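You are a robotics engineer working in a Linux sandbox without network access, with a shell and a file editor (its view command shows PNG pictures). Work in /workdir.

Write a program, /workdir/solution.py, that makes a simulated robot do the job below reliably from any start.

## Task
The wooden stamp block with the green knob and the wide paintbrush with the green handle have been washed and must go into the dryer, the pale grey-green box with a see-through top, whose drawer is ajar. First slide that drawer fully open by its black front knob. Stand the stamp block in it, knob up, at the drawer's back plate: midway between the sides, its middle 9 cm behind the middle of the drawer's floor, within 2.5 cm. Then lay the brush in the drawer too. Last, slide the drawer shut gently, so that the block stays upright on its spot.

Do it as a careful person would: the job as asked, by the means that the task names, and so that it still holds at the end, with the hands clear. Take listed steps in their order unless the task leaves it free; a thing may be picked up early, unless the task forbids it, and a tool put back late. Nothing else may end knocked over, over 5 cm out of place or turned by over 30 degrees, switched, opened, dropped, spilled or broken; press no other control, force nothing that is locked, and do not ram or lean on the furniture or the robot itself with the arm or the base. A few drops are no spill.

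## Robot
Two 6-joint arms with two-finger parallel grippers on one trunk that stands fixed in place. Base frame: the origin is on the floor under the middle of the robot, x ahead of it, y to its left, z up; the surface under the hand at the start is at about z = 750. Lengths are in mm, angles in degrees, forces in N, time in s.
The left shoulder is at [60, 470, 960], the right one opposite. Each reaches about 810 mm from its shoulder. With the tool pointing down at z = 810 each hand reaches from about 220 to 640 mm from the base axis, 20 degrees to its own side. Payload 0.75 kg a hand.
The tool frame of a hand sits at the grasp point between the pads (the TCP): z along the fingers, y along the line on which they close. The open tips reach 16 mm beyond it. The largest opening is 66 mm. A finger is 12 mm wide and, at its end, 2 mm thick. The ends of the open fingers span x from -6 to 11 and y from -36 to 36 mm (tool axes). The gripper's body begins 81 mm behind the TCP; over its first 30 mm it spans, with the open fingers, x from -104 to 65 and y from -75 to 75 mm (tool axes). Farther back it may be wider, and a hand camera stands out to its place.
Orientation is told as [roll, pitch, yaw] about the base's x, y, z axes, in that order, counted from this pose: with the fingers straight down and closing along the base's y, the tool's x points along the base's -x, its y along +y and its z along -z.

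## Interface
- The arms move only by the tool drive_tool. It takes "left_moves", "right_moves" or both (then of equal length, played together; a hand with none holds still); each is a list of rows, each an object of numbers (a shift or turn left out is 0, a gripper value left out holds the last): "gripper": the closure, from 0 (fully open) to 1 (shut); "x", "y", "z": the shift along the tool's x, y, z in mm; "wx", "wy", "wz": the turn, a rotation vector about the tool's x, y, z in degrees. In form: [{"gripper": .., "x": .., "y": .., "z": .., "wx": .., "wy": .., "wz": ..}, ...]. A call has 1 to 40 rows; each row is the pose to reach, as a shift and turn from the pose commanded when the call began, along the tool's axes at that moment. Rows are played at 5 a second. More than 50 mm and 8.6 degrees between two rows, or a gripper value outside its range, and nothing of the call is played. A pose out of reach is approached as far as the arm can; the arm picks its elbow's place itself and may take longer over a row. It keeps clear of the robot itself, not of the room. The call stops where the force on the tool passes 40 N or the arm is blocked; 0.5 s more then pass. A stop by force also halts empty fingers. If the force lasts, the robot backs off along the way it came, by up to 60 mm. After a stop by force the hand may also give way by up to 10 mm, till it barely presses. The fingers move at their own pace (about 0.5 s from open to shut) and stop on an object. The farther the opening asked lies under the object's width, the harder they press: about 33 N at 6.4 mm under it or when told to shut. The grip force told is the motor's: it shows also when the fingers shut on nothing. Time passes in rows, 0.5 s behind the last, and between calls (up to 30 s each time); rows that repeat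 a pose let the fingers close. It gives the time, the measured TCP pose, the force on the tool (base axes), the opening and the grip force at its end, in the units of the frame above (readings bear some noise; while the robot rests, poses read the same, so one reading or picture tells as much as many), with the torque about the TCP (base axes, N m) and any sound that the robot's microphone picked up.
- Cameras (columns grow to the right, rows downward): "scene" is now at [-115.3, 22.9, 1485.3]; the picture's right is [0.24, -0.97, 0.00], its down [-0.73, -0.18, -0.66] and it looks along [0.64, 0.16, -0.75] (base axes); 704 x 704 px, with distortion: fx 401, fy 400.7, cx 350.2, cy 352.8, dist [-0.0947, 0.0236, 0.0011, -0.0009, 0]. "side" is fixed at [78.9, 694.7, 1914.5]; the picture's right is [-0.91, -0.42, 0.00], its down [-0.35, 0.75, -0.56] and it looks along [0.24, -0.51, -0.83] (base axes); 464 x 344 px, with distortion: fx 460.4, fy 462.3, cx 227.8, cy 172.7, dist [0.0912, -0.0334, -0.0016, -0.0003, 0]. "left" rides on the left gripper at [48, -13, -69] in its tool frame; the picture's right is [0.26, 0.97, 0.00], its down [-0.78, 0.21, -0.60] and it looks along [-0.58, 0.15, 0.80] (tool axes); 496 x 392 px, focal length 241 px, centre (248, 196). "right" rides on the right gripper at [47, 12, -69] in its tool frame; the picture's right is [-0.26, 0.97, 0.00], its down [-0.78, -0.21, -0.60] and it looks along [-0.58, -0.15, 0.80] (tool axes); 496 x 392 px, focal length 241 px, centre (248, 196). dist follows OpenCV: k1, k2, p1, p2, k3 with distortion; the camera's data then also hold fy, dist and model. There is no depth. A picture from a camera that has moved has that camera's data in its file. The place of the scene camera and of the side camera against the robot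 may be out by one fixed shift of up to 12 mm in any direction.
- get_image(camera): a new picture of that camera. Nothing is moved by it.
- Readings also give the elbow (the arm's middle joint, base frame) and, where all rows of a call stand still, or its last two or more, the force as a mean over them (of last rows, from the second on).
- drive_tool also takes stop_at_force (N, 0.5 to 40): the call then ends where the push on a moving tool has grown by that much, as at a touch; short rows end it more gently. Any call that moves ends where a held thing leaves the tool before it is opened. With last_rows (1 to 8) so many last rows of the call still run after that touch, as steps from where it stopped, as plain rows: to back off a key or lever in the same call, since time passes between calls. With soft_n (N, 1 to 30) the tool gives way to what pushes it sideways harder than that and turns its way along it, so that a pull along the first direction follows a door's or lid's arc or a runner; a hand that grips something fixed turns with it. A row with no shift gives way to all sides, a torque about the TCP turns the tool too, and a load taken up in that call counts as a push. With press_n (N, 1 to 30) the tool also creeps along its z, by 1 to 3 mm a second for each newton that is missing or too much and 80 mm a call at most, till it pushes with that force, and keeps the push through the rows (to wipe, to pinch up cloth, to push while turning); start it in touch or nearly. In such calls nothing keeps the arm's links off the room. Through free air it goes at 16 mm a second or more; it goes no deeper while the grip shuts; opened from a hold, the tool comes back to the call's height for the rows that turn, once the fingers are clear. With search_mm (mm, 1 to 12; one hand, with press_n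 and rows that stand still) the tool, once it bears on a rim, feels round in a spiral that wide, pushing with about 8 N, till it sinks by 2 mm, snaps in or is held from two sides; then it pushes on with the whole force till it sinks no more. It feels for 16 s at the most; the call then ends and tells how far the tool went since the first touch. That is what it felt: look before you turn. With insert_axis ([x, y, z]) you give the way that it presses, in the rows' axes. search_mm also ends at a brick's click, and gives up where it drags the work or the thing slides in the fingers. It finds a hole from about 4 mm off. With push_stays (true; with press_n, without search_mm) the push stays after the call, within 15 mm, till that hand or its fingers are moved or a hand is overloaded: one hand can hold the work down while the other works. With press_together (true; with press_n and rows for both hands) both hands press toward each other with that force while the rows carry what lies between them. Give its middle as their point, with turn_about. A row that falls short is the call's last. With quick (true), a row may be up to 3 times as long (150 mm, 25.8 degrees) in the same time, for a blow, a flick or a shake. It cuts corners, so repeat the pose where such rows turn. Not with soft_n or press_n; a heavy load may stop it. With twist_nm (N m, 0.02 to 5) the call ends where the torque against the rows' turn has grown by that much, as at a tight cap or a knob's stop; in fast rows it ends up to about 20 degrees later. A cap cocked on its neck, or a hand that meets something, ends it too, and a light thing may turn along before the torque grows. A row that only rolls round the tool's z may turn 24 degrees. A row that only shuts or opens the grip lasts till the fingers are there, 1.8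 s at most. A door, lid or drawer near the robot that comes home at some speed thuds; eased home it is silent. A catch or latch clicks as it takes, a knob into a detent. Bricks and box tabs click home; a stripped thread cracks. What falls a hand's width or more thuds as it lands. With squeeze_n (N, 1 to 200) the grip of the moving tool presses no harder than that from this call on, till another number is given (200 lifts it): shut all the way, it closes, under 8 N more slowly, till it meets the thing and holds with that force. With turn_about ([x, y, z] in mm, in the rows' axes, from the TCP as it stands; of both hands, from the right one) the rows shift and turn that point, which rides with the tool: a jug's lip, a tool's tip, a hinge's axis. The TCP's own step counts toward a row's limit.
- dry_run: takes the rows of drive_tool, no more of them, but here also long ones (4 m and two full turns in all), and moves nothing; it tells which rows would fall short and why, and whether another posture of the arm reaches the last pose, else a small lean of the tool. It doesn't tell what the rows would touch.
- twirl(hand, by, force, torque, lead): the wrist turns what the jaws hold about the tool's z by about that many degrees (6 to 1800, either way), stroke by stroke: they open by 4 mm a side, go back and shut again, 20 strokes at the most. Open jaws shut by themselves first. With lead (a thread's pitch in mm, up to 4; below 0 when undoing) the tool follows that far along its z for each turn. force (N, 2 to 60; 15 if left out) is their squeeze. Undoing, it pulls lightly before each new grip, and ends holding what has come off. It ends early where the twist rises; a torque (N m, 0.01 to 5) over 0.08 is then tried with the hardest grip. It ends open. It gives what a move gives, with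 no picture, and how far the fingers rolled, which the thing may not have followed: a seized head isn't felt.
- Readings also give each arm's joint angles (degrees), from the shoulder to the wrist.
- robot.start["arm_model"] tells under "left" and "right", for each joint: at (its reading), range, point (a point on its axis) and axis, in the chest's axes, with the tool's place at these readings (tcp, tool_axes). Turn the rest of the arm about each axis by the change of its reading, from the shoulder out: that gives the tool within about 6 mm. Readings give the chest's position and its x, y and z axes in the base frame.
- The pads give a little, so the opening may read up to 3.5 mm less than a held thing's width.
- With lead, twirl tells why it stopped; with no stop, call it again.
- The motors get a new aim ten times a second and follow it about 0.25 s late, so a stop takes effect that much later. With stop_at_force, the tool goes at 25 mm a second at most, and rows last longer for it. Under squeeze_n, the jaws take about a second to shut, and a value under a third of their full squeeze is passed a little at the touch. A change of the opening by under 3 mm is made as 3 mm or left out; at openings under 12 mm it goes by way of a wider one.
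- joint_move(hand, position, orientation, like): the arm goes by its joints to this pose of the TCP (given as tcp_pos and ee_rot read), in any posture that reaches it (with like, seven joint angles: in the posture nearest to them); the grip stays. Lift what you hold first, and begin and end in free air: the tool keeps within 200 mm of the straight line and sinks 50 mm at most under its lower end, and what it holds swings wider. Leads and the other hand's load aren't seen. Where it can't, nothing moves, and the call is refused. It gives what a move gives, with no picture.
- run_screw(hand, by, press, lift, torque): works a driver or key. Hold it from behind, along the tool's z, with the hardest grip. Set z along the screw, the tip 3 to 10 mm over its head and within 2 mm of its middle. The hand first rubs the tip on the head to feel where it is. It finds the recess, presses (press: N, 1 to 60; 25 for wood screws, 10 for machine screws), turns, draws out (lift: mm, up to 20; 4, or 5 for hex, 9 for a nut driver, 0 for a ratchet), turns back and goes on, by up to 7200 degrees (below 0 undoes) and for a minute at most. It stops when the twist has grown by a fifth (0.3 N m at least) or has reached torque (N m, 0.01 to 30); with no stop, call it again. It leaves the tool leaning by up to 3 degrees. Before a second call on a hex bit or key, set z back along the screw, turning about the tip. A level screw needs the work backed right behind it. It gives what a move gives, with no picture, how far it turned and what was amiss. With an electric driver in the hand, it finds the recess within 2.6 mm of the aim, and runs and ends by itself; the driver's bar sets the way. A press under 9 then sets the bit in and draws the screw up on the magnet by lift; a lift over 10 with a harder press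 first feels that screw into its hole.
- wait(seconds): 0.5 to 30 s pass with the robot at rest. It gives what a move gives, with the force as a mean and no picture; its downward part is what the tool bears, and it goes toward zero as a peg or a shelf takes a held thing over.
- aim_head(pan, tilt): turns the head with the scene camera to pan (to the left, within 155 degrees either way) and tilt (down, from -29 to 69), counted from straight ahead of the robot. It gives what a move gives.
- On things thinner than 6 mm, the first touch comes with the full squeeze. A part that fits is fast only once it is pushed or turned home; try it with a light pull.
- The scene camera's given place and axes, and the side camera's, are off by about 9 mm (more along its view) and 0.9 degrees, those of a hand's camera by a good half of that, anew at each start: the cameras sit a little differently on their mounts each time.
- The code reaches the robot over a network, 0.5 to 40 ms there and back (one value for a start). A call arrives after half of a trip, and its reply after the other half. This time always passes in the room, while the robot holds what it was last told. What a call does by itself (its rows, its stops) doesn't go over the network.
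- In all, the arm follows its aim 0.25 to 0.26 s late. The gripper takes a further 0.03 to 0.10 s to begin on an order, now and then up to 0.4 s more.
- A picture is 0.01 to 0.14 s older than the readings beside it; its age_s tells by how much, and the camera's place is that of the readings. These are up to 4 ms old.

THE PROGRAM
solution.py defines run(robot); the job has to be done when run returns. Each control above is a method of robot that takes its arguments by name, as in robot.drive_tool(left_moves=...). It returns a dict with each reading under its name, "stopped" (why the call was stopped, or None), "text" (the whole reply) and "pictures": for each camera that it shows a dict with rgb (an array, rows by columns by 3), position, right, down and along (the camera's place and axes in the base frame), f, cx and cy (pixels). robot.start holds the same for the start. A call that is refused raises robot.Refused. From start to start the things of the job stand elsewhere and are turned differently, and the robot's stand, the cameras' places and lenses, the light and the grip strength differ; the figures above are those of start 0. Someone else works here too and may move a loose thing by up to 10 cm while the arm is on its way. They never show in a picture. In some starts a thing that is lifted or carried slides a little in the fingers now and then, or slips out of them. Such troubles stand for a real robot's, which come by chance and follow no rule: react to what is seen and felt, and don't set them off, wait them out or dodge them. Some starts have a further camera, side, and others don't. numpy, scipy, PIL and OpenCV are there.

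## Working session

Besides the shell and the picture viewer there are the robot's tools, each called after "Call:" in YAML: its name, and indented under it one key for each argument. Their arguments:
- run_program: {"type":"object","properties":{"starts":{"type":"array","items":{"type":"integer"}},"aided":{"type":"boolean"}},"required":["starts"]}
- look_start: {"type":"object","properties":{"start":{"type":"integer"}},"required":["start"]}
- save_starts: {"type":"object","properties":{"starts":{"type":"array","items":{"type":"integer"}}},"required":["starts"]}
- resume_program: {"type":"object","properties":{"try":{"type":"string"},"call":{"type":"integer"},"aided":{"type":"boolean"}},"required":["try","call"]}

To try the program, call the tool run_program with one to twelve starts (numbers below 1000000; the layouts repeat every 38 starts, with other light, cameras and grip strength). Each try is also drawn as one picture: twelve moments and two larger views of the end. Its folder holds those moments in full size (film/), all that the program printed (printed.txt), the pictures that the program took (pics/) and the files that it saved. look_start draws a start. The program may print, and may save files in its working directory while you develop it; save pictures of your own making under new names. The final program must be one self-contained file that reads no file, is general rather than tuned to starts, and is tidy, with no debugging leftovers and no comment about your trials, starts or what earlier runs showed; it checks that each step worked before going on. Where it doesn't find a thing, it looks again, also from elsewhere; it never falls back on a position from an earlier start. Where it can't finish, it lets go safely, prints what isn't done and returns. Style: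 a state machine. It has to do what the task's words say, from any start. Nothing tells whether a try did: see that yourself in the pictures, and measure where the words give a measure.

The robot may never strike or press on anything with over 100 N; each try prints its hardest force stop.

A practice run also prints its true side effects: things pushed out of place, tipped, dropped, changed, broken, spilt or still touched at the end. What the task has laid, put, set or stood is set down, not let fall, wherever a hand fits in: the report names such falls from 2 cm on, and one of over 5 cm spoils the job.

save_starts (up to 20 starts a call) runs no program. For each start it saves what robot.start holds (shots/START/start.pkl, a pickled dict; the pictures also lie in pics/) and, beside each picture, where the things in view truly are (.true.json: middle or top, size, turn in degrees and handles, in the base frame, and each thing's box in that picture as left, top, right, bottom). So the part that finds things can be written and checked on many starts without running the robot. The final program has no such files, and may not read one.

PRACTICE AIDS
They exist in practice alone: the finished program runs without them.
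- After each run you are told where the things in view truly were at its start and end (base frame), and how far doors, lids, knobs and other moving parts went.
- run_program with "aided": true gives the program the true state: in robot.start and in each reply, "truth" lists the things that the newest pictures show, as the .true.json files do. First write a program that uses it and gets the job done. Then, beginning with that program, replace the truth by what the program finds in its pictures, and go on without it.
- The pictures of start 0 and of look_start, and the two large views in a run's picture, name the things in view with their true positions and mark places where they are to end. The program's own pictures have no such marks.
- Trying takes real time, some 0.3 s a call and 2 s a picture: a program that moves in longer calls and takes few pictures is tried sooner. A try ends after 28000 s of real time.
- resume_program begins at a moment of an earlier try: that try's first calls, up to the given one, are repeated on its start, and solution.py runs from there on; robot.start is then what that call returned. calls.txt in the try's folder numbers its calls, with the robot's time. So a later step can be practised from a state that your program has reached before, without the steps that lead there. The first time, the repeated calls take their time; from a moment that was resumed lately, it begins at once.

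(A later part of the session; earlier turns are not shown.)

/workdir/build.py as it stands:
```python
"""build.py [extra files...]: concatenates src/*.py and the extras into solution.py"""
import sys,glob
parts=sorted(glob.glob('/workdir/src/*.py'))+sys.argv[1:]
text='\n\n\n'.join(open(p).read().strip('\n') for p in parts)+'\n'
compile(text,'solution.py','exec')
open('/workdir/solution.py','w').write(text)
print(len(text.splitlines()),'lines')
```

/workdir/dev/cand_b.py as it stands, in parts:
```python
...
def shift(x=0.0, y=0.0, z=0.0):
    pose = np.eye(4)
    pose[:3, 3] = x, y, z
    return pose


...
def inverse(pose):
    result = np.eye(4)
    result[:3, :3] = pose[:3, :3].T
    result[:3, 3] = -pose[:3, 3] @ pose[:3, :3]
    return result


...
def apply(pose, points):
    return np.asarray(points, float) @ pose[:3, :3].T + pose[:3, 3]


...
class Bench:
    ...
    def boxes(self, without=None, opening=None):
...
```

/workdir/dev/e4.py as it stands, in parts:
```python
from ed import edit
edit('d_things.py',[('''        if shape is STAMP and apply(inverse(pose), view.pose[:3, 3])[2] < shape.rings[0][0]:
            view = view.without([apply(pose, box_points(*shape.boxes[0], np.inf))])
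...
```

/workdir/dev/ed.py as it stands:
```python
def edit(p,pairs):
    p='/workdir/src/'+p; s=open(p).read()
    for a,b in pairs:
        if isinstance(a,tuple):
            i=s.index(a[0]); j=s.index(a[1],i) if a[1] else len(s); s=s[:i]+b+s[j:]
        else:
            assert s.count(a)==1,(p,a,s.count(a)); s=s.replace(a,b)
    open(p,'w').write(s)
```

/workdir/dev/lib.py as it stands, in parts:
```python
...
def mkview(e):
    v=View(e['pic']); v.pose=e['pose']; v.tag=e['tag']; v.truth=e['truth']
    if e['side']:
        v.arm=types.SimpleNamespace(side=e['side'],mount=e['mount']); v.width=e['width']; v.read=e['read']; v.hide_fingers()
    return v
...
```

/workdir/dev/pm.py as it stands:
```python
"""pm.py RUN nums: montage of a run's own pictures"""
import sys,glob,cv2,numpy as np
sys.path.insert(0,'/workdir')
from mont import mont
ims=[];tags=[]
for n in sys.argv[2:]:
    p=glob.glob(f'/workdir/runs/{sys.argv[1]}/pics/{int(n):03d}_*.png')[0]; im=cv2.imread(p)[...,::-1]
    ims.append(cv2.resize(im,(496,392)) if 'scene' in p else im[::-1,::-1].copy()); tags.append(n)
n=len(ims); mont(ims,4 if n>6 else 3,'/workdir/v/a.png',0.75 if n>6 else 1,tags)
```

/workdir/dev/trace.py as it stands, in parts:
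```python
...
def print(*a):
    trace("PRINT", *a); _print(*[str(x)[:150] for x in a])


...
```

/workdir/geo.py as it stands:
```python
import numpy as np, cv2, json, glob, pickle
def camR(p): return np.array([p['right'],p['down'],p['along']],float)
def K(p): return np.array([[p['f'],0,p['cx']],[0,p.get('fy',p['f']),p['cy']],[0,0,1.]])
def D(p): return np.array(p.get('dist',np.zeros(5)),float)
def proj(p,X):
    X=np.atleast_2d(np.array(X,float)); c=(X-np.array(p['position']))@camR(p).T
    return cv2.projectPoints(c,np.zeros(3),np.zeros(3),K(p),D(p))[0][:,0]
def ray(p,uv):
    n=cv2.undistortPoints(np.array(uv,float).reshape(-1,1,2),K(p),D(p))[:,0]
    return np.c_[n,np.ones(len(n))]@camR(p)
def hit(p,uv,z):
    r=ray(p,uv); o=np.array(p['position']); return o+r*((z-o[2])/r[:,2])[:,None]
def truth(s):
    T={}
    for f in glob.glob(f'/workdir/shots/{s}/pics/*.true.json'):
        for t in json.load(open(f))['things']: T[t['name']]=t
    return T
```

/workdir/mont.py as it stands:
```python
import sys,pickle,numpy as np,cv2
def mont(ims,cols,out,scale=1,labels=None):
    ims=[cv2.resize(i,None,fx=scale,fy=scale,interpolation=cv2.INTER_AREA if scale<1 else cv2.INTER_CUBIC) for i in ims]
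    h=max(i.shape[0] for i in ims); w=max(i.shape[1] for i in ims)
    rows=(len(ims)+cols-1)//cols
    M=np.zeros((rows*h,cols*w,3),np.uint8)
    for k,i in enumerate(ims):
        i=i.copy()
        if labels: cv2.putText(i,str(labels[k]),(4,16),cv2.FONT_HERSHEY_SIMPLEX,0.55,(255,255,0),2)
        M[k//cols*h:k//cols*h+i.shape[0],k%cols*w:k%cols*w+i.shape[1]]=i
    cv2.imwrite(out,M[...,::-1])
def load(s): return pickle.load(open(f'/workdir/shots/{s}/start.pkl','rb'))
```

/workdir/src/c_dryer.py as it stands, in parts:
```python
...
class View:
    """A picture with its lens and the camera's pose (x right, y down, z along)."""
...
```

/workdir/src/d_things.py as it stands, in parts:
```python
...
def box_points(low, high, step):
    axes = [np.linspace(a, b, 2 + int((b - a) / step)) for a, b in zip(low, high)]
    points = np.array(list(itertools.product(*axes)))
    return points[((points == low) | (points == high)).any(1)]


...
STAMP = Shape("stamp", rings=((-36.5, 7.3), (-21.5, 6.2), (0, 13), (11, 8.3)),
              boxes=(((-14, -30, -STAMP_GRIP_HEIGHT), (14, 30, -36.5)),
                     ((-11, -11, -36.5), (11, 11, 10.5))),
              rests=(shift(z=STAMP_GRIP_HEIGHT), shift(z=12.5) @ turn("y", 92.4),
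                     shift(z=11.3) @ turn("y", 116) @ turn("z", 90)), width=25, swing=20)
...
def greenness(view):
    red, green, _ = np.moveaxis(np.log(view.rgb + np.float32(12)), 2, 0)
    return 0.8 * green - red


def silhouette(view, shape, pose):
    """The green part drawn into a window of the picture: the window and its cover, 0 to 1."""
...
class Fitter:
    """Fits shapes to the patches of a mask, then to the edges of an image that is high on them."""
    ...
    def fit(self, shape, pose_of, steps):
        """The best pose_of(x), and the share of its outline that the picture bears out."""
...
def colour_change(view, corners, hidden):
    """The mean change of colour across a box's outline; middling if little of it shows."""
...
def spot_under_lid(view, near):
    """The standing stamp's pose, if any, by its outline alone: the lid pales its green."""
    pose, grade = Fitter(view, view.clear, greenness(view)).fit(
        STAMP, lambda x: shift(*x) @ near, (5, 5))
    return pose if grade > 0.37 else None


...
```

Call:
run_program:
  starts: [228,229,230,232,233,235,236,238,239,240,242,243]

```text
start 228: the program ran to its end; ended at 239 s after 127 calls; force stops 0; side effects: none; picture: runs/026_start228/film.png
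truly, at the start (base frame, mm): dryer drawer middle [636.0, 185.0, 782.0], slid to 50.0 (shut 0.0, open 205.0); rubber stamp middle [325.0, 196.0, 783.0], turned -90.0 degrees; dryer tray top [682.0, 185.0, 765.0], turned -90.0 degrees; wide brush middle [318.0, 3.0, 756.0], turned -2.0 degrees; gesso cup middle [520.0, -20.0, 771.0], turned -90.0 degrees; gesso pump middle [659.0, -115.0, 923.0], slid to -0.0 (shut 0.0, open 13.0)
truly, at the end (base frame, mm): dryer drawer middle [686.0, 185.0, 782.0], slid to 0.2 (shut 0.0, open 205.0); rubber stamp middle [812.0, 184.0, 800.0], turned -79.0 degrees; dryer tray top [732.0, 185.0, 765.0], turned -90.0 degrees; wide brush middle [713.0, 186.0, 773.0], turned -89.0 degrees; paint rag middle [292.0, -605.0, 751.0], its own corners [[200.0, -539.0, 751.0], [230.0, -697.0, 753.0], [384.0, -672.0, 753.0], [359.0, -514.0, 751.0]], 100% lying open; wheel head middle [535.0, -430.0, 789.0], turned to -0.0 degrees (shut 0.0, open 360.0); half-done ring painting middle [490.0, -635.0, 752.0], turned -96.0 degrees
truly, parts that move: dryer drawer slides from 0 (shut) to 205 (open) mm: 50 at the start, 0.2 to 205 on the way, 0.2 at the end; gesso pump slides from 0 (shut) to 13 (open) mm: -0 at the start, -0 to -0 on the way, -0 at the end; wheel head turns from 0 (shut) to 360 (open) degrees: -0 at the start, -0 to -0 on the way, -0 at the end; mixer power button slides from 0 (shut) to 2 (open) mm: -0 at the start, -0 to -0 on the way, -0 at the end; mixer cup slides from 0 (shut) to 4 (open) mm: -0 at the start, -0 to -0 on the way, -0 at the end; mixer counterweight turns from 0 (shut) to 360 (open) degrees: 0 at the start, 0 to 0 on the way, 0 at the end; dryer dial turns from 0 (shut) to 180 (open) degrees: 0 at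 the start, 0 to 0 on the way, 0 at the end; dryer fan turns from 0 (shut) to 360 (open) degrees: 0 at the start, 0 to 0 on the way, 0 at the end
Done: the stamp stands on its spot and the brush lies in the shut drawer.

start 229: the program ran to its end; ended at 320 s after 176 calls; force stops 0; side effects: none; picture: runs/026_start229/film.png
truly, at the start (base frame, mm): dryer drawer middle [636.0, 185.0, 782.0], slid to 50.0 (shut 0.0, open 205.0); rubber stamp middle [280.0, 177.0, 783.0], turned -90.0 degrees; dryer tray top [682.0, 185.0, 765.0], turned -90.0 degrees; wide brush middle [281.0, 70.0, 756.0], turned -25.0 degrees; gesso cup middle [520.0, -20.0, 771.0], turned -90.0 degrees; gesso pump middle [659.0, -115.0, 923.0], slid to -0.0 (shut 0.0, open 13.0); mixing cup middle [620.0, -15.0, 771.0], turned -90.0 degrees; gesso bottle middle [670.0, -115.0, 820.0], turned -90.0 degrees; practice canvas board middle [535.0, -245.0, 752.0], turned -86.0 degrees
truly, at the end (base frame, mm): dryer drawer middle [686.0, 185.0, 782.0], slid to -0.0 (shut 0.0, open 205.0); rubber stamp middle [821.0, 184.0, 800.0], turned 90.0 degrees; dryer tray top [732.0, 185.0, 765.0], turned -90.0 degrees; wide brush middle [717.0, 186.0, 773.0], turned -90.0 degrees; paint rag middle [292.0, -605.0, 751.0], its own corners [[200.0, -539.0, 751.0], [230.0, -697.0, 753.0], [384.0, -672.0, 753.0], [359.0, -514.0, 751.0]], 100% lying open; half-done ring painting middle [490.0, -635.0, 752.0], turned -96.0 degrees; wheel head middle [535.0, -430.0, 789.0], turned to -0.0 degrees (shut 0.0, open 360.0); banding wheel middle [535.0, -430.0, 765.0], turned -90.0 degrees
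truly, parts that move: dryer drawer slides from 0 (shut) to 205 (open) mm: 50 at the start, -0 to 205 on the way, -0 at the end; gesso pump slides from 0 (shut) to 13 (open) mm: -0 at the start, -0 to -0 on the way, -0 at the end; wheel head turns from 0 (shut) to 360 (open) degrees: -0 at the start, -0 to -0 on the way, -0 at the end; mixer power button slides from 0 (shut) to 2 (open) mm: -0 at the start, -0 to -0 on the way, -0 at the end; mixer cup slides from 0 (shut) to 4 (open) mm: -0 at the start, -0 to -0 on the way, -0 at the end; mixer counterweight turns from 0 (shut) to 360 (open) degrees: 0 at the start, 0 to 0 on the way, 0 at the end; dryer dial turns from 0 (shut) to 180 (open) degrees: 0 at the start, 0 to 0 on the way, 0 at the end; dryer fan turns from 0 (shut) to 360 (open) degrees: 0 at the start, -0.1 to 0 on the way, -0.1 at the end
Not checked: the drawer is shut, but its lid does not show the stamp standing.

start 230: the program ran to its end; ended at 326 s after 173 calls; force stops 0; side effects: none; picture: runs/026_start230/film.png
truly, at the start (base frame, mm): dryer drawer middle [687.0, 135.0, 782.0], slid to 50.0 (shut 0.0, open 205.0); rubber stamp middle [391.0, 161.0, 783.0], turned -90.0 degrees; dryer tray top [732.0, 135.0, 765.0], turned -90.0 degrees; wide brush middle [281.0, -172.0, 756.0], turned 98.0 degrees; gesso cup middle [570.0, -70.0, 771.0], turned -90.0 degrees; gesso pump middle [709.0, -165.0, 923.0], slid to -0.0 (shut 0.0, open 13.0); mixing cup middle [670.0, -65.0, 771.0], turned -90.0 degrees; practice canvas board middle [585.0, -295.0, 752.0], turned -86.0 degrees; gesso bottle middle [720.0, -165.0, 820.0], turned -90.0 degrees
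truly, at the end (base frame, mm): dryer drawer middle [736.0, 135.0, 782.0], slid to 0.2 (shut 0.0, open 205.0); rubber stamp middle [864.0, 134.0, 800.0], turned -102.0 degrees; wide brush middle [767.0, 138.0, 773.0], turned 90.0 degrees; paint rag middle [342.0, -655.0, 751.0], its own corners [[250.0, -589.0, 751.0], [280.0, -747.0, 753.0], [434.0, -722.0, 753.0], [409.0, -564.0, 751.0]], 100% lying open; wheel head middle [585.0, -480.0, 789.0], turned to -0.0 degrees (shut 0.0, open 360.0)
truly, parts that move: dryer drawer slides from 0 (shut) to 205 (open) mm: 50 at the start, 0.2 to 205 on the way, 0.2 at the end; gesso pump slides from 0 (shut) to 13 (open) mm: -0 at the start, -0 to -0 on the way, -0 at the end; wheel head turns from 0 (shut) to 360 (open) degrees: -0 at the start, -0 to -0 on the way, -0 at the end; mixer power button slides from 0 (shut) to 2 (open) mm: -0 at the start, -0 to -0 on the way, -0 at the end; dryer dial turns from 0 (shut) to 180 (open) degrees: 0 at the start, 0 to 0 on the way, 0 at the end; dryer fan turns from 0 (shut) to 360 (open) degrees: 0 at the start, 0 to 0 on the way, -0 at the end; mixer cup slides from 0 (shut) to 4 (open) mm: -0 at the start, -0 to -0 on the way, -0 at the end; mixer counterweight turns from 0 (shut) to 360 (open) degrees: 0 at the start, 0 to 0 on the way, 0 at the end
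Done: the stamp stands on its spot and the brush lies in the shut drawer.

start 232: the program ran to its end; ended at 277 s after 161 calls; force stops 0; side effects: none; picture: runs/026_start232/film.png
truly, at the start (base frame, mm): dryer drawer middle [686.0, 135.0, 782.0], slid to 50.0 (shut 0.0, open 205.0); rubber stamp middle [334.0, 101.0, 783.0], turned -90.0 degrees; dryer tray top [732.0, 135.0, 765.0], turned -90.0 degrees; wide brush middle [492.0, 99.0, 756.0], turned 175.0 degrees; gesso cup middle [570.0, -70.0, 771.0], turned -90.0 degrees
truly, at the end (base frame, mm): dryer drawer middle [736.0, 135.0, 782.0], slid to -0.0 (shut 0.0, open 205.0); rubber stamp middle [861.0, 134.0, 800.0], turned -102.0 degrees; dryer tray top [782.0, 135.0, 765.0], turned -90.0 degrees; wide brush middle [763.0, 137.0, 773.0], turned 90.0 degrees; paint rag middle [342.0, -655.0, 751.0], its own corners [[250.0, -589.0, 751.0], [280.0, -747.0, 753.0], [434.0, -722.0, 753.0], [409.0, -564.0, 751.0]], 100% lying open; wheel head middle [585.0, -480.0, 789.0], turned to -0.0 degrees (shut 0.0, open 360.0)
truly, parts that move: dryer drawer slides from 0 (shut) to 205 (open) mm: 50 at the start, -0 to 205 on the way, -0 at the end; wheel head turns from 0 (shut) to 360 (open) degrees: -0 at the start, -0 to -0 on the way, -0 at the end; gesso pump slides from 0 (shut) to 13 (open) mm: -0 at the start, -0 to -0 on the way, -0 at the end; mixer cup slides from 0 (shut) to 4 (open) mm: -0 at the start, -0 to -0 on the way, -0 at the end; mixer counterweight turns from 0 (shut) to 360 (open) degrees: 0 at the start, 0 to 0 on the way, 0 at the end; dryer dial turns from 0 (shut) to 180 (open) degrees: 0 at the start, 0 to 0 on the way, 0 at the end;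 dryer fan turns from 0 (shut) to 360 (open) degrees: 0 at the start, 0 to 0 on the way, -0 at the end; mixer power button slides from 0 (shut) to 2 (open) mm: -0 at the start, -0 to -0 on the way, -0 at the end
Done: the stamp stands on its spot and the brush lies in the shut drawer.

start 233: the program ran to its end; ended at 324 s after 195 calls; force stops 0; side effects: none; picture: runs/026_start233/film.png
truly, at the start (base frame, mm): dryer drawer middle [636.0, 135.0, 782.0], slid to 50.0 (shut 0.0, open 205.0); rubber stamp middle [339.0, 132.0, 783.0], turned -90.0 degrees; dryer tray top [682.0, 135.0, 765.0], turned -90.0 degrees; wide brush middle [325.0, -199.0, 756.0], turned 107.0 degrees; gesso cup middle [520.0, -70.0, 771.0], turned -90.0 degrees; gesso pump middle [659.0, -165.0, 923.0], slid to -0.0 (shut 0.0, open 13.0); mixing cup middle [620.0, -65.0, 771.0], turned -90.0 degrees; practice canvas board middle [535.0, -295.0, 752.0], turned -86.0 degrees; gesso bottle middle [670.0, -165.0, 820.0], turned -90.0 degrees
truly, at the end (base frame, mm): dryer drawer middle [686.0, 135.0, 782.0], slid to 0.2 (shut 0.0, open 205.0); rubber stamp middle [812.0, 132.0, 800.0], turned -78.0 degrees; dryer tray top [731.0, 135.0, 765.0], turned -90.0 degrees; wide brush middle [685.0, 134.0, 773.0], turned 91.0 degrees; paint rag middle [292.0, -655.0, 751.0], its own corners [[200.0, -589.0, 751.0], [230.0, -747.0, 753.0], [384.0, -722.0, 753.0], [359.0, -564.0, 751.0]], 100% lying open; wheel head middle [535.0, -480.0, 789.0], turned to -0.0 degrees (shut 0.0, open 360.0); banding wheel middle [535.0, -480.0, 765.0], turned -90.0 degrees; half-done ring painting middle [490.0, -685.0, 752.0], turned -96.0 degrees
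truly, parts that move: dryer drawer slides from 0 (shut) to 205 (open) mm: 50 at the start, 0.2 to 205 on the way, 0.2 at the end; gesso pump slides from 0 (shut) to 13 (open) mm: -0 at the start, -0 to -0 on the way, -0 at the end; wheel head turns from 0 (shut) to 360 (open) degrees: -0 at the start, -0 to -0 on the way, -0 at the end; mixer power button slides from 0 (shut) to 2 (open) mm: -0 at the start, -0 to -0 on the way, -0 at the end; mixer cup slides from 0 (shut) to 4 (open) mm: -0 at the start, -0 to -0 on the way, -0 at the end; dryer dial turns from 0 (shut) to 180 (open) degrees: 0 at the start, 0 to 0 on the way, 0 at the end; mixer counterweight turns from 0 (shut) to 360 (open) degrees: 0 at the start, 0 to 0 on the way, 0 at the end; dryer fan turns from 0 (shut) to 360 (open) degrees: 0 at the start, -0.1 to 0 on the way, -0 at the end
Done: the stamp stands on its spot and the brush lies in the shut drawer.

start 235: the program ran to its end; ended at 321 s after 188 calls; force stops 0; side effects: none; picture: runs/026_start235/film.png
truly, at the start (base frame, mm): dryer drawer middle [636.0, 135.0, 782.0], slid to 50.0 (shut 0.0, open 205.0); rubber stamp middle [286.0, 169.0, 783.0], turned -90.0 degrees; dryer tray top [682.0, 135.0, 765.0], turned -90.0 degrees; wide brush middle [448.0, 58.0, 756.0], turned -131.0 degrees; gesso cup middle [520.0, -70.0, 771.0], turned -90.0 degrees; gesso pump middle [659.0, -165.0, 923.0], slid to -0.0 (shut 0.0, open 13.0); mixing cup middle [620.0, -65.0, 771.0], turned -90.0 degrees; practice canvas board middle [535.0, -295.0, 752.0], turned -86.0 degrees; gesso bottle middle [670.0, -165.0, 820.0], turned -90.0 degrees
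truly, at the end (base frame, mm): dryer drawer middle [686.0, 135.0, 782.0], slid to 0.0 (shut 0.0, open 205.0); rubber stamp middle [816.0, 132.0, 800.0], turned 95.0 degrees; dryer tray top [732.0, 135.0, 765.0], turned -90.0 degrees; wide brush middle [692.0, 135.0, 773.0], turned 75.0 degrees; paint rag middle [292.0, -655.0, 751.0], its own corners [[200.0, -589.0, 751.0], [230.0, -747.0, 753.0], [384.0, -722.0, 753.0], [359.0, -564.0, 751.0]], 100% lying open; wheel head middle [535.0, -480.0, 789.0], turned to -0.0 degrees (shut 0.0, open 360.0); banding wheel middle [535.0, -480.0, 765.0], turned -90.0 degrees; half-done ring painting middle [490.0, -685.0, 752.0], turned -96.0 degrees
truly, parts that move: dryer drawer slides from 0 (shut) to 205 (open) mm: 50 at the start, 0 to 205 on the way, 0 at the end; gesso pump slides from 0 (shut) to 13 (open) mm: -0 at the start, -0 to -0 on the way, -0 at the end; wheel head turns from 0 (shut) to 360 (open) degrees: -0 at the start, -0 to -0 on the way, -0 at the end; mixer power button slides from 0 (shut) to 2 (open) mm: -0 at the start, -0 to -0 on the way, -0 at the end; mixer cup slides from 0 (shut) to 4 (open) mm: -0 at the start, -0 to -0 on the way, -0 at the end; mixer counterweight turns from 0 (shut) to 360 (open) degrees: 0 at the start, 0 to 0 on the way, 0 at the end; dryer dial turns from 0 (shut) to 180 (open) degrees: 0 at the start, 0 to 0 on the way, 0 at the end; dryer fan turns from 0 (shut) to 360 (open) degrees: 0 at the start, 0 to 0.1 on the way, 0.1 at the end
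Done: the stamp stands on its spot and the brush lies in the shut drawer.

start 236: the program ran to its end; ended at 332 s after 180 calls; force stops 0; side effects: none; picture: runs/026_start236/film.png
truly, at the start (base frame, mm): dryer drawer middle [587.0, 185.0, 782.0], slid to 50.0 (shut 0.0, open 205.0); rubber stamp middle [237.0, 211.0, 783.0], turned -90.0 degrees; dryer tray top [632.0, 185.0, 765.0], turned -90.0 degrees; wide brush middle [281.0, -118.0, 756.0], turned 57.0 degrees; gesso cup middle [470.0, -20.0, 771.0], turned -90.0 degrees; gesso pump middle [609.0, -115.0, 923.0], slid to -0.0 (shut 0.0, open 13.0); mixing cup middle [570.0, -15.0, 771.0], turned -90.0 degrees; gesso bottle middle [620.0, -115.0, 820.0], turned -90.0 degrees; practice canvas board middle [485.0, -245.0, 752.0], turned -86.0 degrees; mixer power button middle [718.0, -30.0, 784.0], slid to -0.0 (shut 0.0, open 2.0); paint dryer middle [710.0, 185.0, 802.0], turned -90.0 degrees; mixer cup middle [770.0, -30.0, 832.0], slid to -0.0 (shut 0.0, open 4.0)
truly, at the end (base frame, mm): dryer drawer middle [636.0, 185.0, 782.0], slid to 0.0 (shut 0.0, open 205.0); rubber stamp middle [766.0, 184.0, 800.0], turned 91.0 degrees; dryer tray top [682.0, 185.0, 765.0], turned -90.0 degrees; wide brush middle [662.0, 182.0, 773.0], turned 91.0 degrees; paint rag middle [242.0, -605.0, 751.0], its own corners [[150.0, -539.0, 751.0], [180.0, -697.0, 753.0], [334.0, -672.0, 753.0], [309.0, -514.0, 751.0]], 100% lying open; wheel head middle [485.0, -430.0, 789.0], turned to -0.0 degrees (shut 0.0, open 360.0); half-done ring painting middle [440.0, -635.0, 752.0], turned -96.0 degrees; banding wheel middle [485.0, -430.0, 765.0], turned -90.0 degrees; rinse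 jar middle [570.0, -665.0, 796.0], turned -90.0 degrees
truly, parts that move: dryer drawer slides from 0 (shut) to 205 (open) mm: 50 at the start, -0 to 205 on the way, 0 at the end; gesso pump slides from 0 (shut) to 13 (open) mm: -0 at the start, -0 to -0 on the way, -0 at the end; mixer power button slides from 0 (shut) to 2 (open) mm: -0 at the start, -0 to -0 on the way, -0 at the end; mixer cup slides from 0 (shut) to 4 (open) mm: -0 at the start, -0 to -0 on the way, -0 at the end; wheel head turns from 0 (shut) to 360 (open) degrees: -0 at the start, -0 to -0 on the way, -0 at the end; dryer dial turns from 0 (shut) to 180 (open) degrees: 0 at the start, 0 to 0 on the way, 0 at the end; dryer fan turns from 0 (shut) to 360 (open) degrees: 0 at the start, 0 to 0 on the way, -0 at the end; mixer counterweight turns from 0 (shut) to 360 (open) degrees: 0 at the start, 0 to 0 on the way, 0 at the end
Could not pick a thing up: the brush is no longer there
Done: the stamp stands on its spot and the brush lies in the shut drawer.

start 238: the program ran to its end; ended at 223 s after 127 calls; force stops 0; side effects: none; picture: runs/026_start238/film.png
truly, at the start (base frame, mm): dryer drawer middle [587.0, 185.0, 782.0], slid to 50.0 (shut 0.0, open 205.0); rubber stamp middle [242.0, 173.0, 783.0], turned -90.0 degrees; dryer tray top [632.0, 185.0, 765.0], turned -90.0 degrees; wide brush middle [312.0, -26.0, 756.0], turned 138.0 degrees; gesso cup middle [470.0, -20.0, 771.0], turned -90.0 degrees; gesso pump middle [609.0, -115.0, 923.0], slid to -0.0 (shut 0.0, open 13.0); mixing cup middle [570.0, -15.0, 771.0], turned -90.0 degrees; gesso bottle middle [620.0, -115.0, 820.0], turned -90.0 degrees; practice canvas board middle [485.0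, -245.0, 752.0], turned -86.0 degrees; mixer power button middle [718.0, -30.0, 784.0], slid to -0.0 (shut 0.0, open 2.0); mixer cup middle [770.0, -30.0, 832.0], slid to -0.0 (shut 0.0, open 4.0)
truly, at the end (base frame, mm): dryer drawer middle [636.0, 185.0, 782.0], slid to 0.1 (shut 0.0, open 205.0); rubber stamp middle [764.0, 176.0, 800.0], turned 85.0 degrees; dryer tray top [682.0, 185.0, 765.0], turned -90.0 degrees; wide brush middle [664.0, 182.0, 773.0], turned 90.0 degrees; paint rag middle [242.0, -605.0, 751.0], its own corners [[150.0, -539.0, 751.0], [180.0, -697.0, 753.0], [334.0, -672.0, 753.0], [309.0, -514.0, 751.0]], 100% lying open; wheel head middle [485.0, -430.0, 789.0], turned to -0.0 degrees (shut 0.0, open 360.0); half-done ring painting middle [440.0, -635.0, 752.0], turned -96.0 degrees; banding wheel middle [485.0, -430.0, 765.0], turned -90.0 degrees
truly, parts that move: dryer drawer slides from 0 (shut) to 205 (open) mm: 50 at the start, 0.1 to 205 on the way, 0.1 at the end; gesso pump slides from 0 (shut) to 13 (open) mm: -0 at the start, -0 to -0 on the way, -0 at the end; mixer power button slides from 0 (shut) to 2 (open) mm: -0 at the start, -0 to -0 on the way, -0 at the end; mixer cup slides from 0 (shut) to 4 (open) mm: -0 at the start, -0 to -0 on the way, -0 at the end; mixer counterweight turns from 0 (shut) to 360 (open) degrees: 0 at the start, 0 to 0 on the way, 0 at the end; wheel head turns from 0 (shut) to 360 (open) degrees: -0 at the start, -0 to -0 on the way, -0 at the end; dryer dial turns from 0 (shut) to 180 (open) degrees: 0 at the start, 0 to 0 on the way, 0 at the end; dryer fan turns from 0 (shut) to 360 (open) degrees: 0 at the start, 0 to 0 on the way, -0 at the end
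Done: the stamp stands on its spot and the brush lies in the shut drawer.

start 239: the program ran to its end; ended at 219 s after 124 calls; force stops 0; side effects: none; picture: runs/026_start239/film.png
truly, at the start (base frame, mm): dryer drawer middle [587.0, 185.0, 782.0], slid to 50.0 (shut 0.0, open 205.0); rubber stamp middle [237.0, 153.0, 783.0], turned -90.0 degrees; dryer tray top [632.0, 185.0, 765.0], turned -90.0 degrees; wide brush middle [296.0, -45.0, 756.0], turned 58.0 degrees; gesso pump middle [609.0, -115.0, 923.0], slid to -0.0 (shut 0.0, open 13.0); gesso cup middle [470.0, -20.0, 771.0], turned -90.0 degrees; mixing cup middle [570.0, -15.0, 771.0], turned -90.0 degrees; gesso bottle middle [620.0, -115.0, 820.0], turned -90.0 degrees; practice canvas board middle [485.0, -245.0, 752.0], turned -86.0 degrees; mixer power button middle [718.0, -30.0, 784.0], slid to -0.0 (shut 0.0, open 2.0)
truly, at the end (base frame, mm): dryer drawer middle [636.0, 185.0, 782.0], slid to -0.0 (shut 0.0, open 205.0); rubber stamp middle [771.0, 183.0, 800.0], turned 89.0 degrees; dryer tray top [682.0, 185.0, 765.0], turned -90.0 degrees; wide brush middle [667.0, 186.0, 773.0], turned 75.0 degrees; paint rag middle [242.0, -605.0, 751.0], its own corners [[150.0, -539.0, 751.0], [180.0, -697.0, 753.0], [334.0, -672.0, 753.0], [309.0, -514.0, 751.0]], 100% lying open; wheel head middle [485.0, -430.0, 789.0], turned to -0.0 degrees (shut 0.0, open 360.0); half-done ring painting middle [440.0, -635.0, 752.0], turned -96.0 degrees; banding wheel middle [485.0, -430.0, 765.0], turned -90.0 degrees
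truly, parts that move: dryer drawer slides from 0 (shut) to 205 (open) mm: 50 at the start, 0 to 205 on the way, -0 at the end; gesso pump slides from 0 (shut) to 13 (open) mm: -0 at the start, -0 to -0 on the way, -0 at the end; mixer power button slides from 0 (shut) to 2 (open) mm: -0 at the start, -0 to -0 on the way, -0 at the end; wheel head turns from 0 (shut) to 360 (open) degrees: -0 at the start, -0 to -0 on the way, -0 at the end; mixer cup slides from 0 (shut) to 4 (open) mm: -0 at the start, -0 to -0 on the way, -0 at the end; mixer counterweight turns from 0 (shut) to 360 (open) degrees: 0 at the start, 0 to 0 on the way, 0 at the end; dryer dial turns from 0 (shut) to 180 (open) degrees: 0 at the start, 0 to 0 on the way, 0 at the end; dryer fan turns from 0 (shut) to 360 (open) degrees: 0 at the start, 0 to 0 on the way, 0 at the end
Done: the stamp stands on its spot and the brush lies in the shut drawer.

start 240: the program ran to its end; ended at 368 s after 191 calls; force stops 0; side effects: none; picture: runs/026_start240/film.png
truly, at the start (base frame, mm): dryer drawer middle [425.0, 546.0, 782.0], slid to 50.0 (shut 0.0, open 205.0); rubber stamp middle [192.0, 286.0, 783.0], turned -45.0 degrees; dryer tray top [457.0, 578.0, 765.0], turned -45.0 degrees; wide brush middle [388.0, 100.0, 756.0], turned 133.0 degrees; gesso cup middle [488.0, 318.0, 771.0], turned -45.0 degrees; gesso pump middle [653.0, 349.0, 923.0], slid to -0.0 (shut 0.0, open 13.0); mixing cup middle [555.0, 392.0, 771.0], turned -45.0 degrees; paint dryer middle [513.0, 633.0, 802.0], turned -45.0 degrees; gesso bottle middle [661.0, 357.0, 820.0], turned -45.0 degrees; dryer dial middle [646.0, 646.0, 861.0], turned to 0.0 degrees (shut 0.0, open 180.0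); mixer power button middle [670.0, 487.0, 784.0], slid to -0.0 (shut 0.0, open 2.0); mixer cup middle [707.0, 523.0, 832.0], slid to -0.0 (shut 0.0, open 4.0); paint mixer plug middle [709.0, 695.0, 990.0], turned -45.0 degrees; dryer fan middle [592.0, 713.0, 806.0], turned to 0.0 degrees (shut 0.0, open 360.0)
truly, at the end (base frame, mm): dryer drawer middle [461.0, 581.0, 782.0], slid to -0.0 (shut 0.0, open 205.0); rubber stamp middle [549.0, 669.0, 800.0], turned 135.0 degrees; dryer tray top [493.0, 613.0, 765.0], turned -45.0 degrees; wide brush middle [476.0, 595.0, 773.0], turned 136.0 degrees; paint dryer middle [513.0, 633.0, 802.0], turned -45.0 degrees; gesso cup middle [488.0, 318.0, 771.0], turned -45.0 degrees; mixing cup middle [555.0, 392.0, 771.0], turned -45.0 degrees
truly, parts that move: dryer drawer slides from 0 (shut) to 205 (open) mm: 50 at the start, -0 to 202.6 on the way, -0 at the end; gesso pump slides from 0 (shut) to 13 (open) mm: -0 at the start, -0 to -0 on the way, -0 at the end; dryer dial turns from 0 (shut) to 180 (open) degrees: 0 at the start, 0 to 0 on the way, 0 at the end; mixer power button slides from 0 (shut) to 2 (open) mm: -0 at the start, -0 to -0 on the way, -0 at the end; mixer cup slides from 0 (shut) to 4 (open) mm: -0 at the start, -0 to -0 on the way, -0 at the end; dryer fan turns from 0 (shut) to 360 (open) degrees: 0 at the start, 0 to 0 on the way, 0 at the end; pen drawer slides from 0 (shut) to 300 (open) mm: 0 at the start, 0 to 0 on the way, 0 at the end; mixer counterweight turns from 0 (shut) to 360 (open) degrees: 0 at the start, 0 to 0 on the way, 0 at the end
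Done: the stamp stands on its spot and the brush lies in the shut drawer.

start 242: the program ran to its end; ended at 232 s after 126 calls; force stops 0; side effects: none; picture: runs/026_start242/film.png
truly, at the start (base frame, mm): dryer drawer middle [637.0, 135.0, 782.0], slid to 50.0 (shut 0.0, open 205.0); rubber stamp middle [282.0, 130.0, 783.0], turned -90.0 degrees; dryer tray top [682.0, 135.0, 765.0], turned -90.0 degrees; wide brush middle [368.0, -35.0, 756.0], turned -12.0 degrees; gesso cup middle [520.0, -70.0, 771.0], turned -90.0 degrees; gesso pump middle [659.0, -165.0, 923.0], slid to -0.0 (shut 0.0, open 13.0); mixing cup middle [620.0, -65.0, 771.0], turned -90.0 degrees; gesso bottle middle [670.0, -165.0, 820.0], turned -90.0 degrees; practice canvas board middle [535.0, -295.0, 752.0], turned -86.0 degrees
truly, at the end (base frame, mm): dryer drawer middle [686.0, 135.0, 782.0], slid to 0.0 (shut 0.0, open 205.0); rubber stamp middle [815.0, 131.0, 800.0], turned 103.0 degrees; dryer tray top [732.0, 135.0, 765.0], turned -90.0 degrees; wide brush middle [714.0, 138.0, 773.0], turned -90.0 degrees; paint rag middle [292.0, -655.0, 751.0], its own corners [[200.0, -589.0, 751.0], [230.0, -747.0, 753.0], [384.0, -722.0, 753.0], [359.0, -564.0, 751.0]], 100% lying open; wheel head middle [535.0, -480.0, 789.0], turned to -0.0 degrees (shut 0.0, open 360.0); banding wheel middle [535.0, -480.0, 765.0], turned -90.0 degrees; half-done ring painting middle [490.0, -685.0, 752.0], turned -96.0 degrees
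truly, parts that move: dryer drawer slides from 0 (shut) to 205 (open) mm: 50 at the start, 0 to 205 on the way, 0 at the end; gesso pump slides from 0 (shut) to 13 (open) mm: -0 at the start, -0 to -0 on the way, -0 at the end; wheel head turns from 0 (shut) to 360 (open) degrees: -0 at the start, -0 to -0 on the way, -0 at the end; mixer power button slides from 0 (shut) to 2 (open) mm: -0 at the start, -0 to -0 on the way, -0 at the end; mixer cup slides from 0 (shut) to 4 (open) mm: -0 at the start, -0 to -0 on the way, -0 at the end; dryer dial turns from 0 (shut) to 180 (open) degrees: 0 at the start, 0 to 0 on the way, 0 at the end; dryer fan turns from 0 (shut) to 360 (open) degrees: 0 at the start, -0.2 to 0 on the way, -0.2 at the end; mixer counterweight turns from 0 (shut) to 360 (open) degrees: 0 at the start, 0 to 0 on the way, 0 at the end
Done: the stamp stands on its spot and the brush lies in the shut drawer.

start 243: the program ran to its end; ended at 317 s after 175 calls; force stops 0; side effects: none; picture: runs/026_start243/film.png
truly, at the start (base frame, mm): dryer drawer middle [636.0, 135.0, 782.0], slid to 50.0 (shut 0.0, open 205.0); rubber stamp middle [283.0, 124.0, 783.0], turned -90.0 degrees; dryer tray top [682.0, 135.0, 765.0], turned -90.0 degrees; wide brush middle [468.0, 47.0, 756.0], turned -179.0 degrees; gesso cup middle [520.0, -70.0, 771.0], turned -90.0 degrees; gesso pump middle [659.0, -165.0, 923.0], slid to -0.0 (shut 0.0, open 13.0); mixing cup middle [620.0, -65.0, 771.0], turned -90.0 degrees; practice canvas board middle [535.0, -295.0, 752.0], turned -86.0 degrees; gesso bottle middle [670.0, -165.0, 820.0], turned -90.0 degrees
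truly, at the end (base frame, mm): dryer drawer middle [686.0, 135.0, 782.0], slid to 0.2 (shut 0.0, open 205.0); rubber stamp middle [808.0, 129.0, 800.0], turned 107.0 degrees; dryer tray top [732.0, 135.0, 765.0], turned -90.0 degrees; wide brush middle [691.0, 137.0, 773.0], turned 75.0 degrees; paint rag middle [292.0, -655.0, 751.0], its own corners [[200.0, -589.0, 751.0], [230.0, -747.0, 753.0], [384.0, -722.0, 753.0], [359.0, -564.0, 751.0]], 100% lying open; wheel head middle [535.0, -480.0, 789.0], turned to -0.0 degrees (shut 0.0, open 360.0); banding wheel middle [535.0, -480.0, 765.0], turned -90.0 degrees; half-done ring painting middle [490.0, -685.0, 752.0], turned -96.0 degrees
truly, parts that move: dryer drawer slides from 0 (shut) to 205 (open) mm: 50 at the start, 0.2 to 205 on the way, 0.2 at the end; gesso pump slides from 0 (shut) to 13 (open) mm: -0 at the start, -0 to -0 on the way, -0 at the end; wheel head turns from 0 (shut) to 360 (open) degrees: -0 at the start, -0 to -0 on the way, -0 at the end; mixer power button slides from 0 (shut) to 2 (open) mm: -0 at the start, -0 to -0 on the way, -0 at the end; dryer dial turns from 0 (shut) to 180 (open) degrees: 0 at the start, 0 to 0 on the way, 0 at the end; mixer cup slides from 0 (shut) to 4 (open) mm: -0 at the start, -0 to -0 on the way, -0 at the end; mixer counterweight turns from 0 (shut) to 360 (open) degrees: 0 at the start, 0 to 0 on the way, 0 at the end; dryer fan turns from 0 (shut) to 360 (open) degrees: 0 at the start, 0 to 0 on the way, -0 at the end
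Could not pick a thing up: the brush has moved
Done: the stamp stands on its spot and the brush lies in the shut drawer.
```

```bash
cd /workdir/dev; ls ../runs/026_start229/pics/*.png | sed 's/.*\///' | tail -22 | tr '\n' ' '; N=$(ls ../runs/026_start229/pics/*_left.png | sed 's/.*\///; s/_.*//' | tail -16 | sed -n '1,5p;10,16p' | tr '\n' ' '); python3 pm.py 026_start229 $N; cd ..; python3 build.py dev/trace.py
```

```text
089_left.png 092_left.png 094_left.png 096_left.png 130_left.png 132_left.png 134_left.png 136_left.png 150_left.png 152_left.png 155_left.png 157_left.png 176_left.png 178_left.png 180_left.png 182_left.png 185_left.png 187_left.png 189_left.png 202_left.png 204_left.png 207_left.png 1906 lines
```

View /workdir/v/a.png

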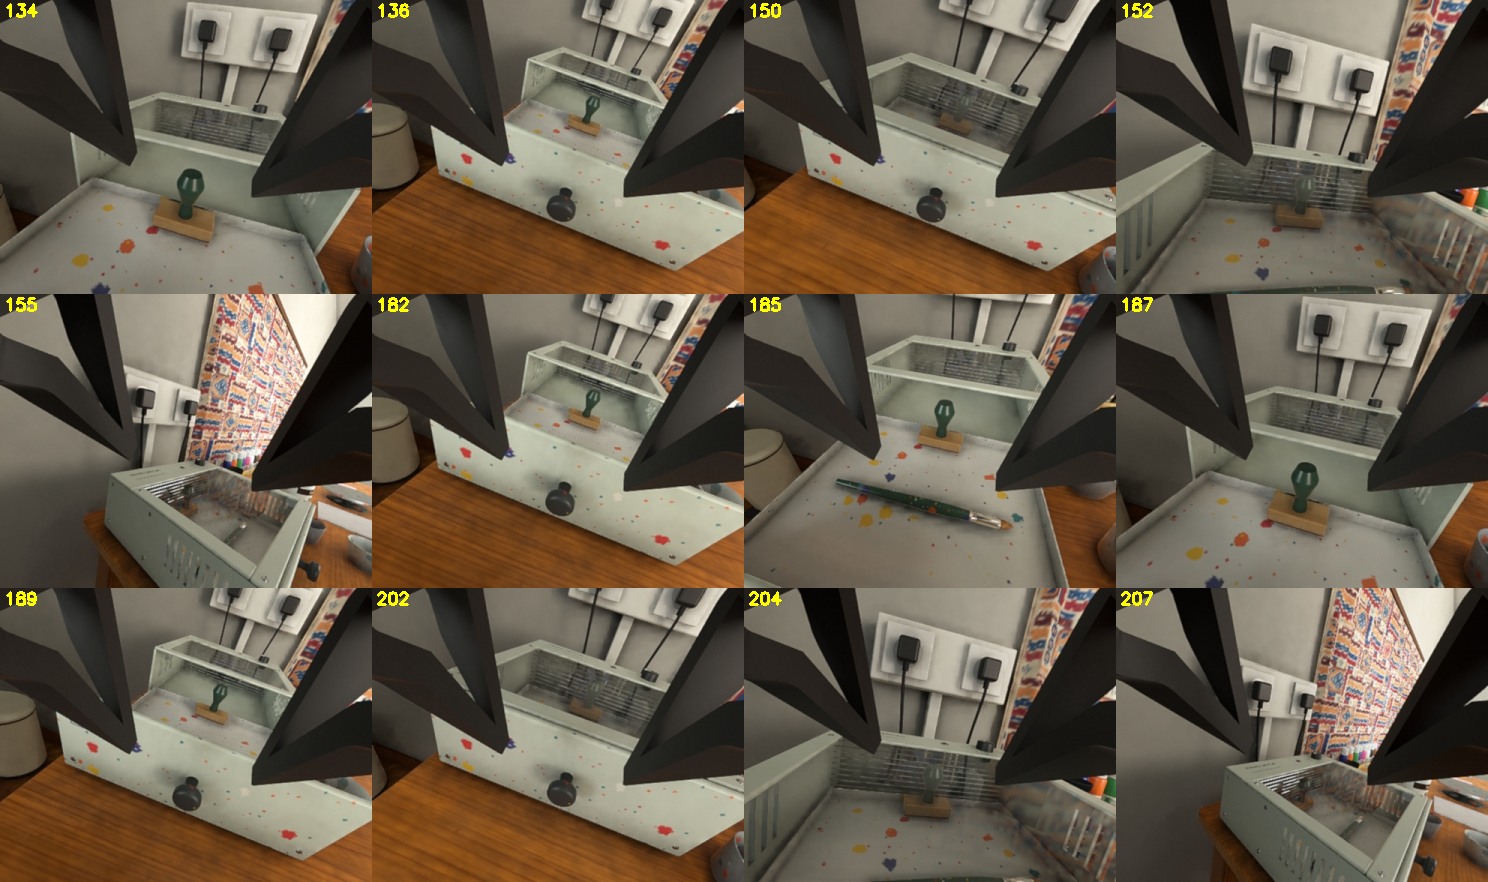

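Call:
run_program:
  starts: [229]
  aided: true

```text
start 229: the program ran to its end; ended at 244 s after 137 calls; force stops 0; side effects: none; picture: runs/027_start229/film.png
truly, at the start (base frame, mm): dryer drawer middle [636.0, 185.0, 782.0], slid to 50.0 (shut 0.0, open 205.0); rubber stamp middle [280.0, 177.0, 783.0], turned -90.0 degrees; dryer tray top [682.0, 185.0, 765.0], turned -90.0 degrees; wide brush middle [281.0, 70.0, 756.0], turned -25.0 degrees; gesso cup middle [520.0, -20.0, 771.0], turned -90.0 degrees; gesso pump middle [659.0, -115.0, 923.0], slid to -0.0 (shut 0.0, open 13.0); mixing cup middle [620.0, -15.0, 771.0], turned -90.0 degrees; gesso bottle middle [670.0, -115.0, 820.0], turned -90.0 degrees; practice canvas board middle [535.0, -245.0, 752.0], turned -86.0 degrees
truly, at the end (base frame, mm): dryer drawer middle [686.0, 185.0, 782.0], slid to -0.0 (shut 0.0, open 205.0); rubber stamp middle [814.0, 180.0, 800.0], turned 89.0 degrees; dryer tray top [732.0, 185.0, 765.0], turned -90.0 degrees; wide brush middle [716.0, 185.0, 773.0], turned -89.0 degrees; paint rag middle [292.0, -605.0, 751.0], its own corners [[200.0, -539.0, 751.0], [230.0, -697.0, 753.0], [384.0, -672.0, 753.0], [359.0, -514.0, 751.0]], 100% lying open; half-done ring painting middle [490.0, -635.0, 752.0], turned -96.0 degrees; wheel head middle [535.0, -430.0, 789.0], turned to -0.0 degrees (shut 0.0, open 360.0); banding wheel middle [535.0, -430.0, 765.0], turned -90.0 degrees
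truly, parts that move: dryer drawer slides from 0 (shut) to 205 (open) mm: 50 at the start, -0 to 205 on the way, -0 at the end; gesso pump slides from 0 (shut) to 13 (open) mm: -0 at the start, -0 to -0 on the way, -0 at the end; wheel head turns from 0 (shut) to 360 (open) degrees: -0 at the start, -0 to -0 on the way, -0 at the end; mixer power button slides from 0 (shut) to 2 (open) mm: -0 at the start, -0 to -0 on the way, -0 at the end; mixer cup slides from 0 (shut) to 4 (open) mm: -0 at the start, -0 to -0 on the way, -0 at the end; mixer counterweight turns from 0 (shut) to 360 (open) degrees: 0 at the start, 0 to 0 on the way, 0 at the end; dryer dial turns from 0 (shut) to 180 (open) degrees: 0 at the start, 0 to 0 on the way, 0 at the end; dryer fan turns from 0 (shut) to 360 (open) degrees: 0 at the start, 0 to 0 on the way, -0 at the end
Done: the stamp stands on its spot and the brush lies in the shut drawer.
```

```bash
cd /workdir/dev; export OMP_NUM_THREADS=1 OPENBLAS_NUM_THREADS=1; cat > q4.py <<'E'
from lib import *
runs=sorted(os.path.basename(os.path.dirname(p)) for k in ('018','019','021','023','025','027') for p in glob.glob(f'/workdir/runs/{k}*/log.pkl'))
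corners=box_points(*STAMP.boxes[0],np.inf)
def meas(v,f,near):
    p,g=f.fit(STAMP,lambda x:shift(*x)@near,(5,5))
    w,cov=silhouette(v,STAMP,p); hid=np.zeros(v.clear.shape); hid[w]=cov>0
    c=colour_change(v,apply(p,corners),hid)
    return g,c,np.linalg.norm((p-near)[:3,3])
POS=[];NEG=[]
def do(r,v,near):
    f=Fitter(v,v.clear,greenness(v)); m=meas(v,f,near); POS.append((*m,r))
    for d in ((0,55),(0,-55),(-50,0),(-40,40),(-40,-40)):
        NEG.append((*meas(v,f,shift(*G['dryer'][:3,:2]@d)@near),r))
for r in runs:
    G=pickle.load(open(f'/workdir/runs/{r}/log.pkl','rb'))
    for e in [e for e in G['views'] if 'CHECK' in e['tag']][:1]:
        v=mkview(e); v.pose=e['pose0']; do(r,v,e['poses']['stamp'])
# the unaided pictures of the same start, with the traced run's calibration
import json
for n in (152,204):
    j=json.load(open(f'/workdir/runs/026_start229/pics/{n}_left.json')); im=cv2.imread(f'/workdir/runs/026_start229/pics/{n}_left.png')[...,::-1].copy()
    v=mkview(dict(e,pic=dict(j,rgb=im))); v.pose=e['pose0']@inverse(View(e['pic']).told)@v.told
    do('un%d'%n,v,shift(7,4)@e['poses']['stamp'])
for p in sorted(POS)[:9]: print('%.2f %.2f %.0f %s'%p)
print('min change',sorted((round(p[1],2),p[3]) for p in POS)[:5],'median',np.median([p[:2] for p in POS],0))
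print('neg by grade'); [print('%.2f %.2f %.0f %s'%p) for p in sorted(NEG)[::-1][:8]]
print('neg by sum'); [print('%.2f %.2f %.0f %s'%p) for p in sorted(NEG,key=lambda p:-p[0]-p[1])[:6]]
E
python3 q4.py
```

```text
0.34 0.19 4 un204
0.35 0.19 3 un152
0.41 0.19 11 019_start77
0.42 0.20 1 027_start229
0.53 0.23 4 019_start83
0.53 0.23 2 019_start76
0.54 0.36 8 021_start98
0.55 0.22 4 021_start90
0.56 0.37 0 021_start97
min change [(np.float32(0.19), '019_start77'), (np.float32(0.19), 'un152'), (np.float32(0.19), 'un204'), (np.float32(0.2), '027_start229'), (np.float32(0.22), '021_start90')] median [0.59 0.27]
neg by grade
0.31 0.04 11 019_start83
0.30 0.07 14 019_start2
0.29 0.08 122 025_start190
0.29 0.07 41 021_start98
0.29 0.07 8 021_start98
0.28 0.09 126 019_start79
0.27 0.04 19 019_start86
0.27 0.05 27 019_start87
neg by sum
0.21 0.17 82 027_start229
0.22 0.15 86 023_start126
0.30 0.07 14 019_start2
0.26 0.12 22 018_start27
0.21 0.16 75 023_start50
0.29 0.08 122 025_start190
```

```bash
cd /workdir/dev; export OMP_NUM_THREADS=1 OPENBLAS_NUM_THREADS=1; sed -i 's/hid\[w\]=cov>0/hid=1-v.clear/' q4.py; python3 q4.py | head -24; python3 - <<'E'
from ed import edit
edit('d_things.py',[
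("by its outline alone: the lid pales its green.","by its outlines alone: the lid pales its green."),
("""    return pose if grade > 0.37 else None
""","""    block = apply(pose, box_points(*STAMP.boxes[0], np.inf))
    return pose if grade + colour_change(view, block, 1 - view.clear) > 0.46 else None
""")])
E
cd ..; python3 build.py; awk 'length>100' solution.py; python3 -m py_compile solution.py; cp solution.py dev/cand_c.py
```

```text
0.34 0.18 4 un204
0.35 0.18 3 un152
0.41 0.18 11 019_start77
0.42 0.19 1 027_start229
0.53 0.22 4 019_start83
0.53 0.22 2 019_start76
0.54 0.33 8 021_start98
0.55 0.21 4 021_start90
0.56 0.34 0 021_start97
min change [(np.float32(0.18), '019_start77'), (np.float32(0.18), 'un152'), (np.float32(0.18), 'un204'), (np.float32(0.19), '027_start229'), (np.float32(0.21), '021_start90')] median [0.59 0.25]
neg by grade
0.31 0.04 11 019_start83
0.30 0.07 14 019_start2
0.29 0.07 122 025_start190
0.29 0.07 41 021_start98
0.29 0.07 8 021_start98
0.28 0.09 126 019_start79
0.27 0.04 19 019_start86
0.27 0.05 27 019_start87
neg by sum
0.22 0.18 86 023_start126
0.26 0.12 22 018_start27
0.30 0.07 14 019_start2
0.28 0.09 126 019_start79
1803 lines
```

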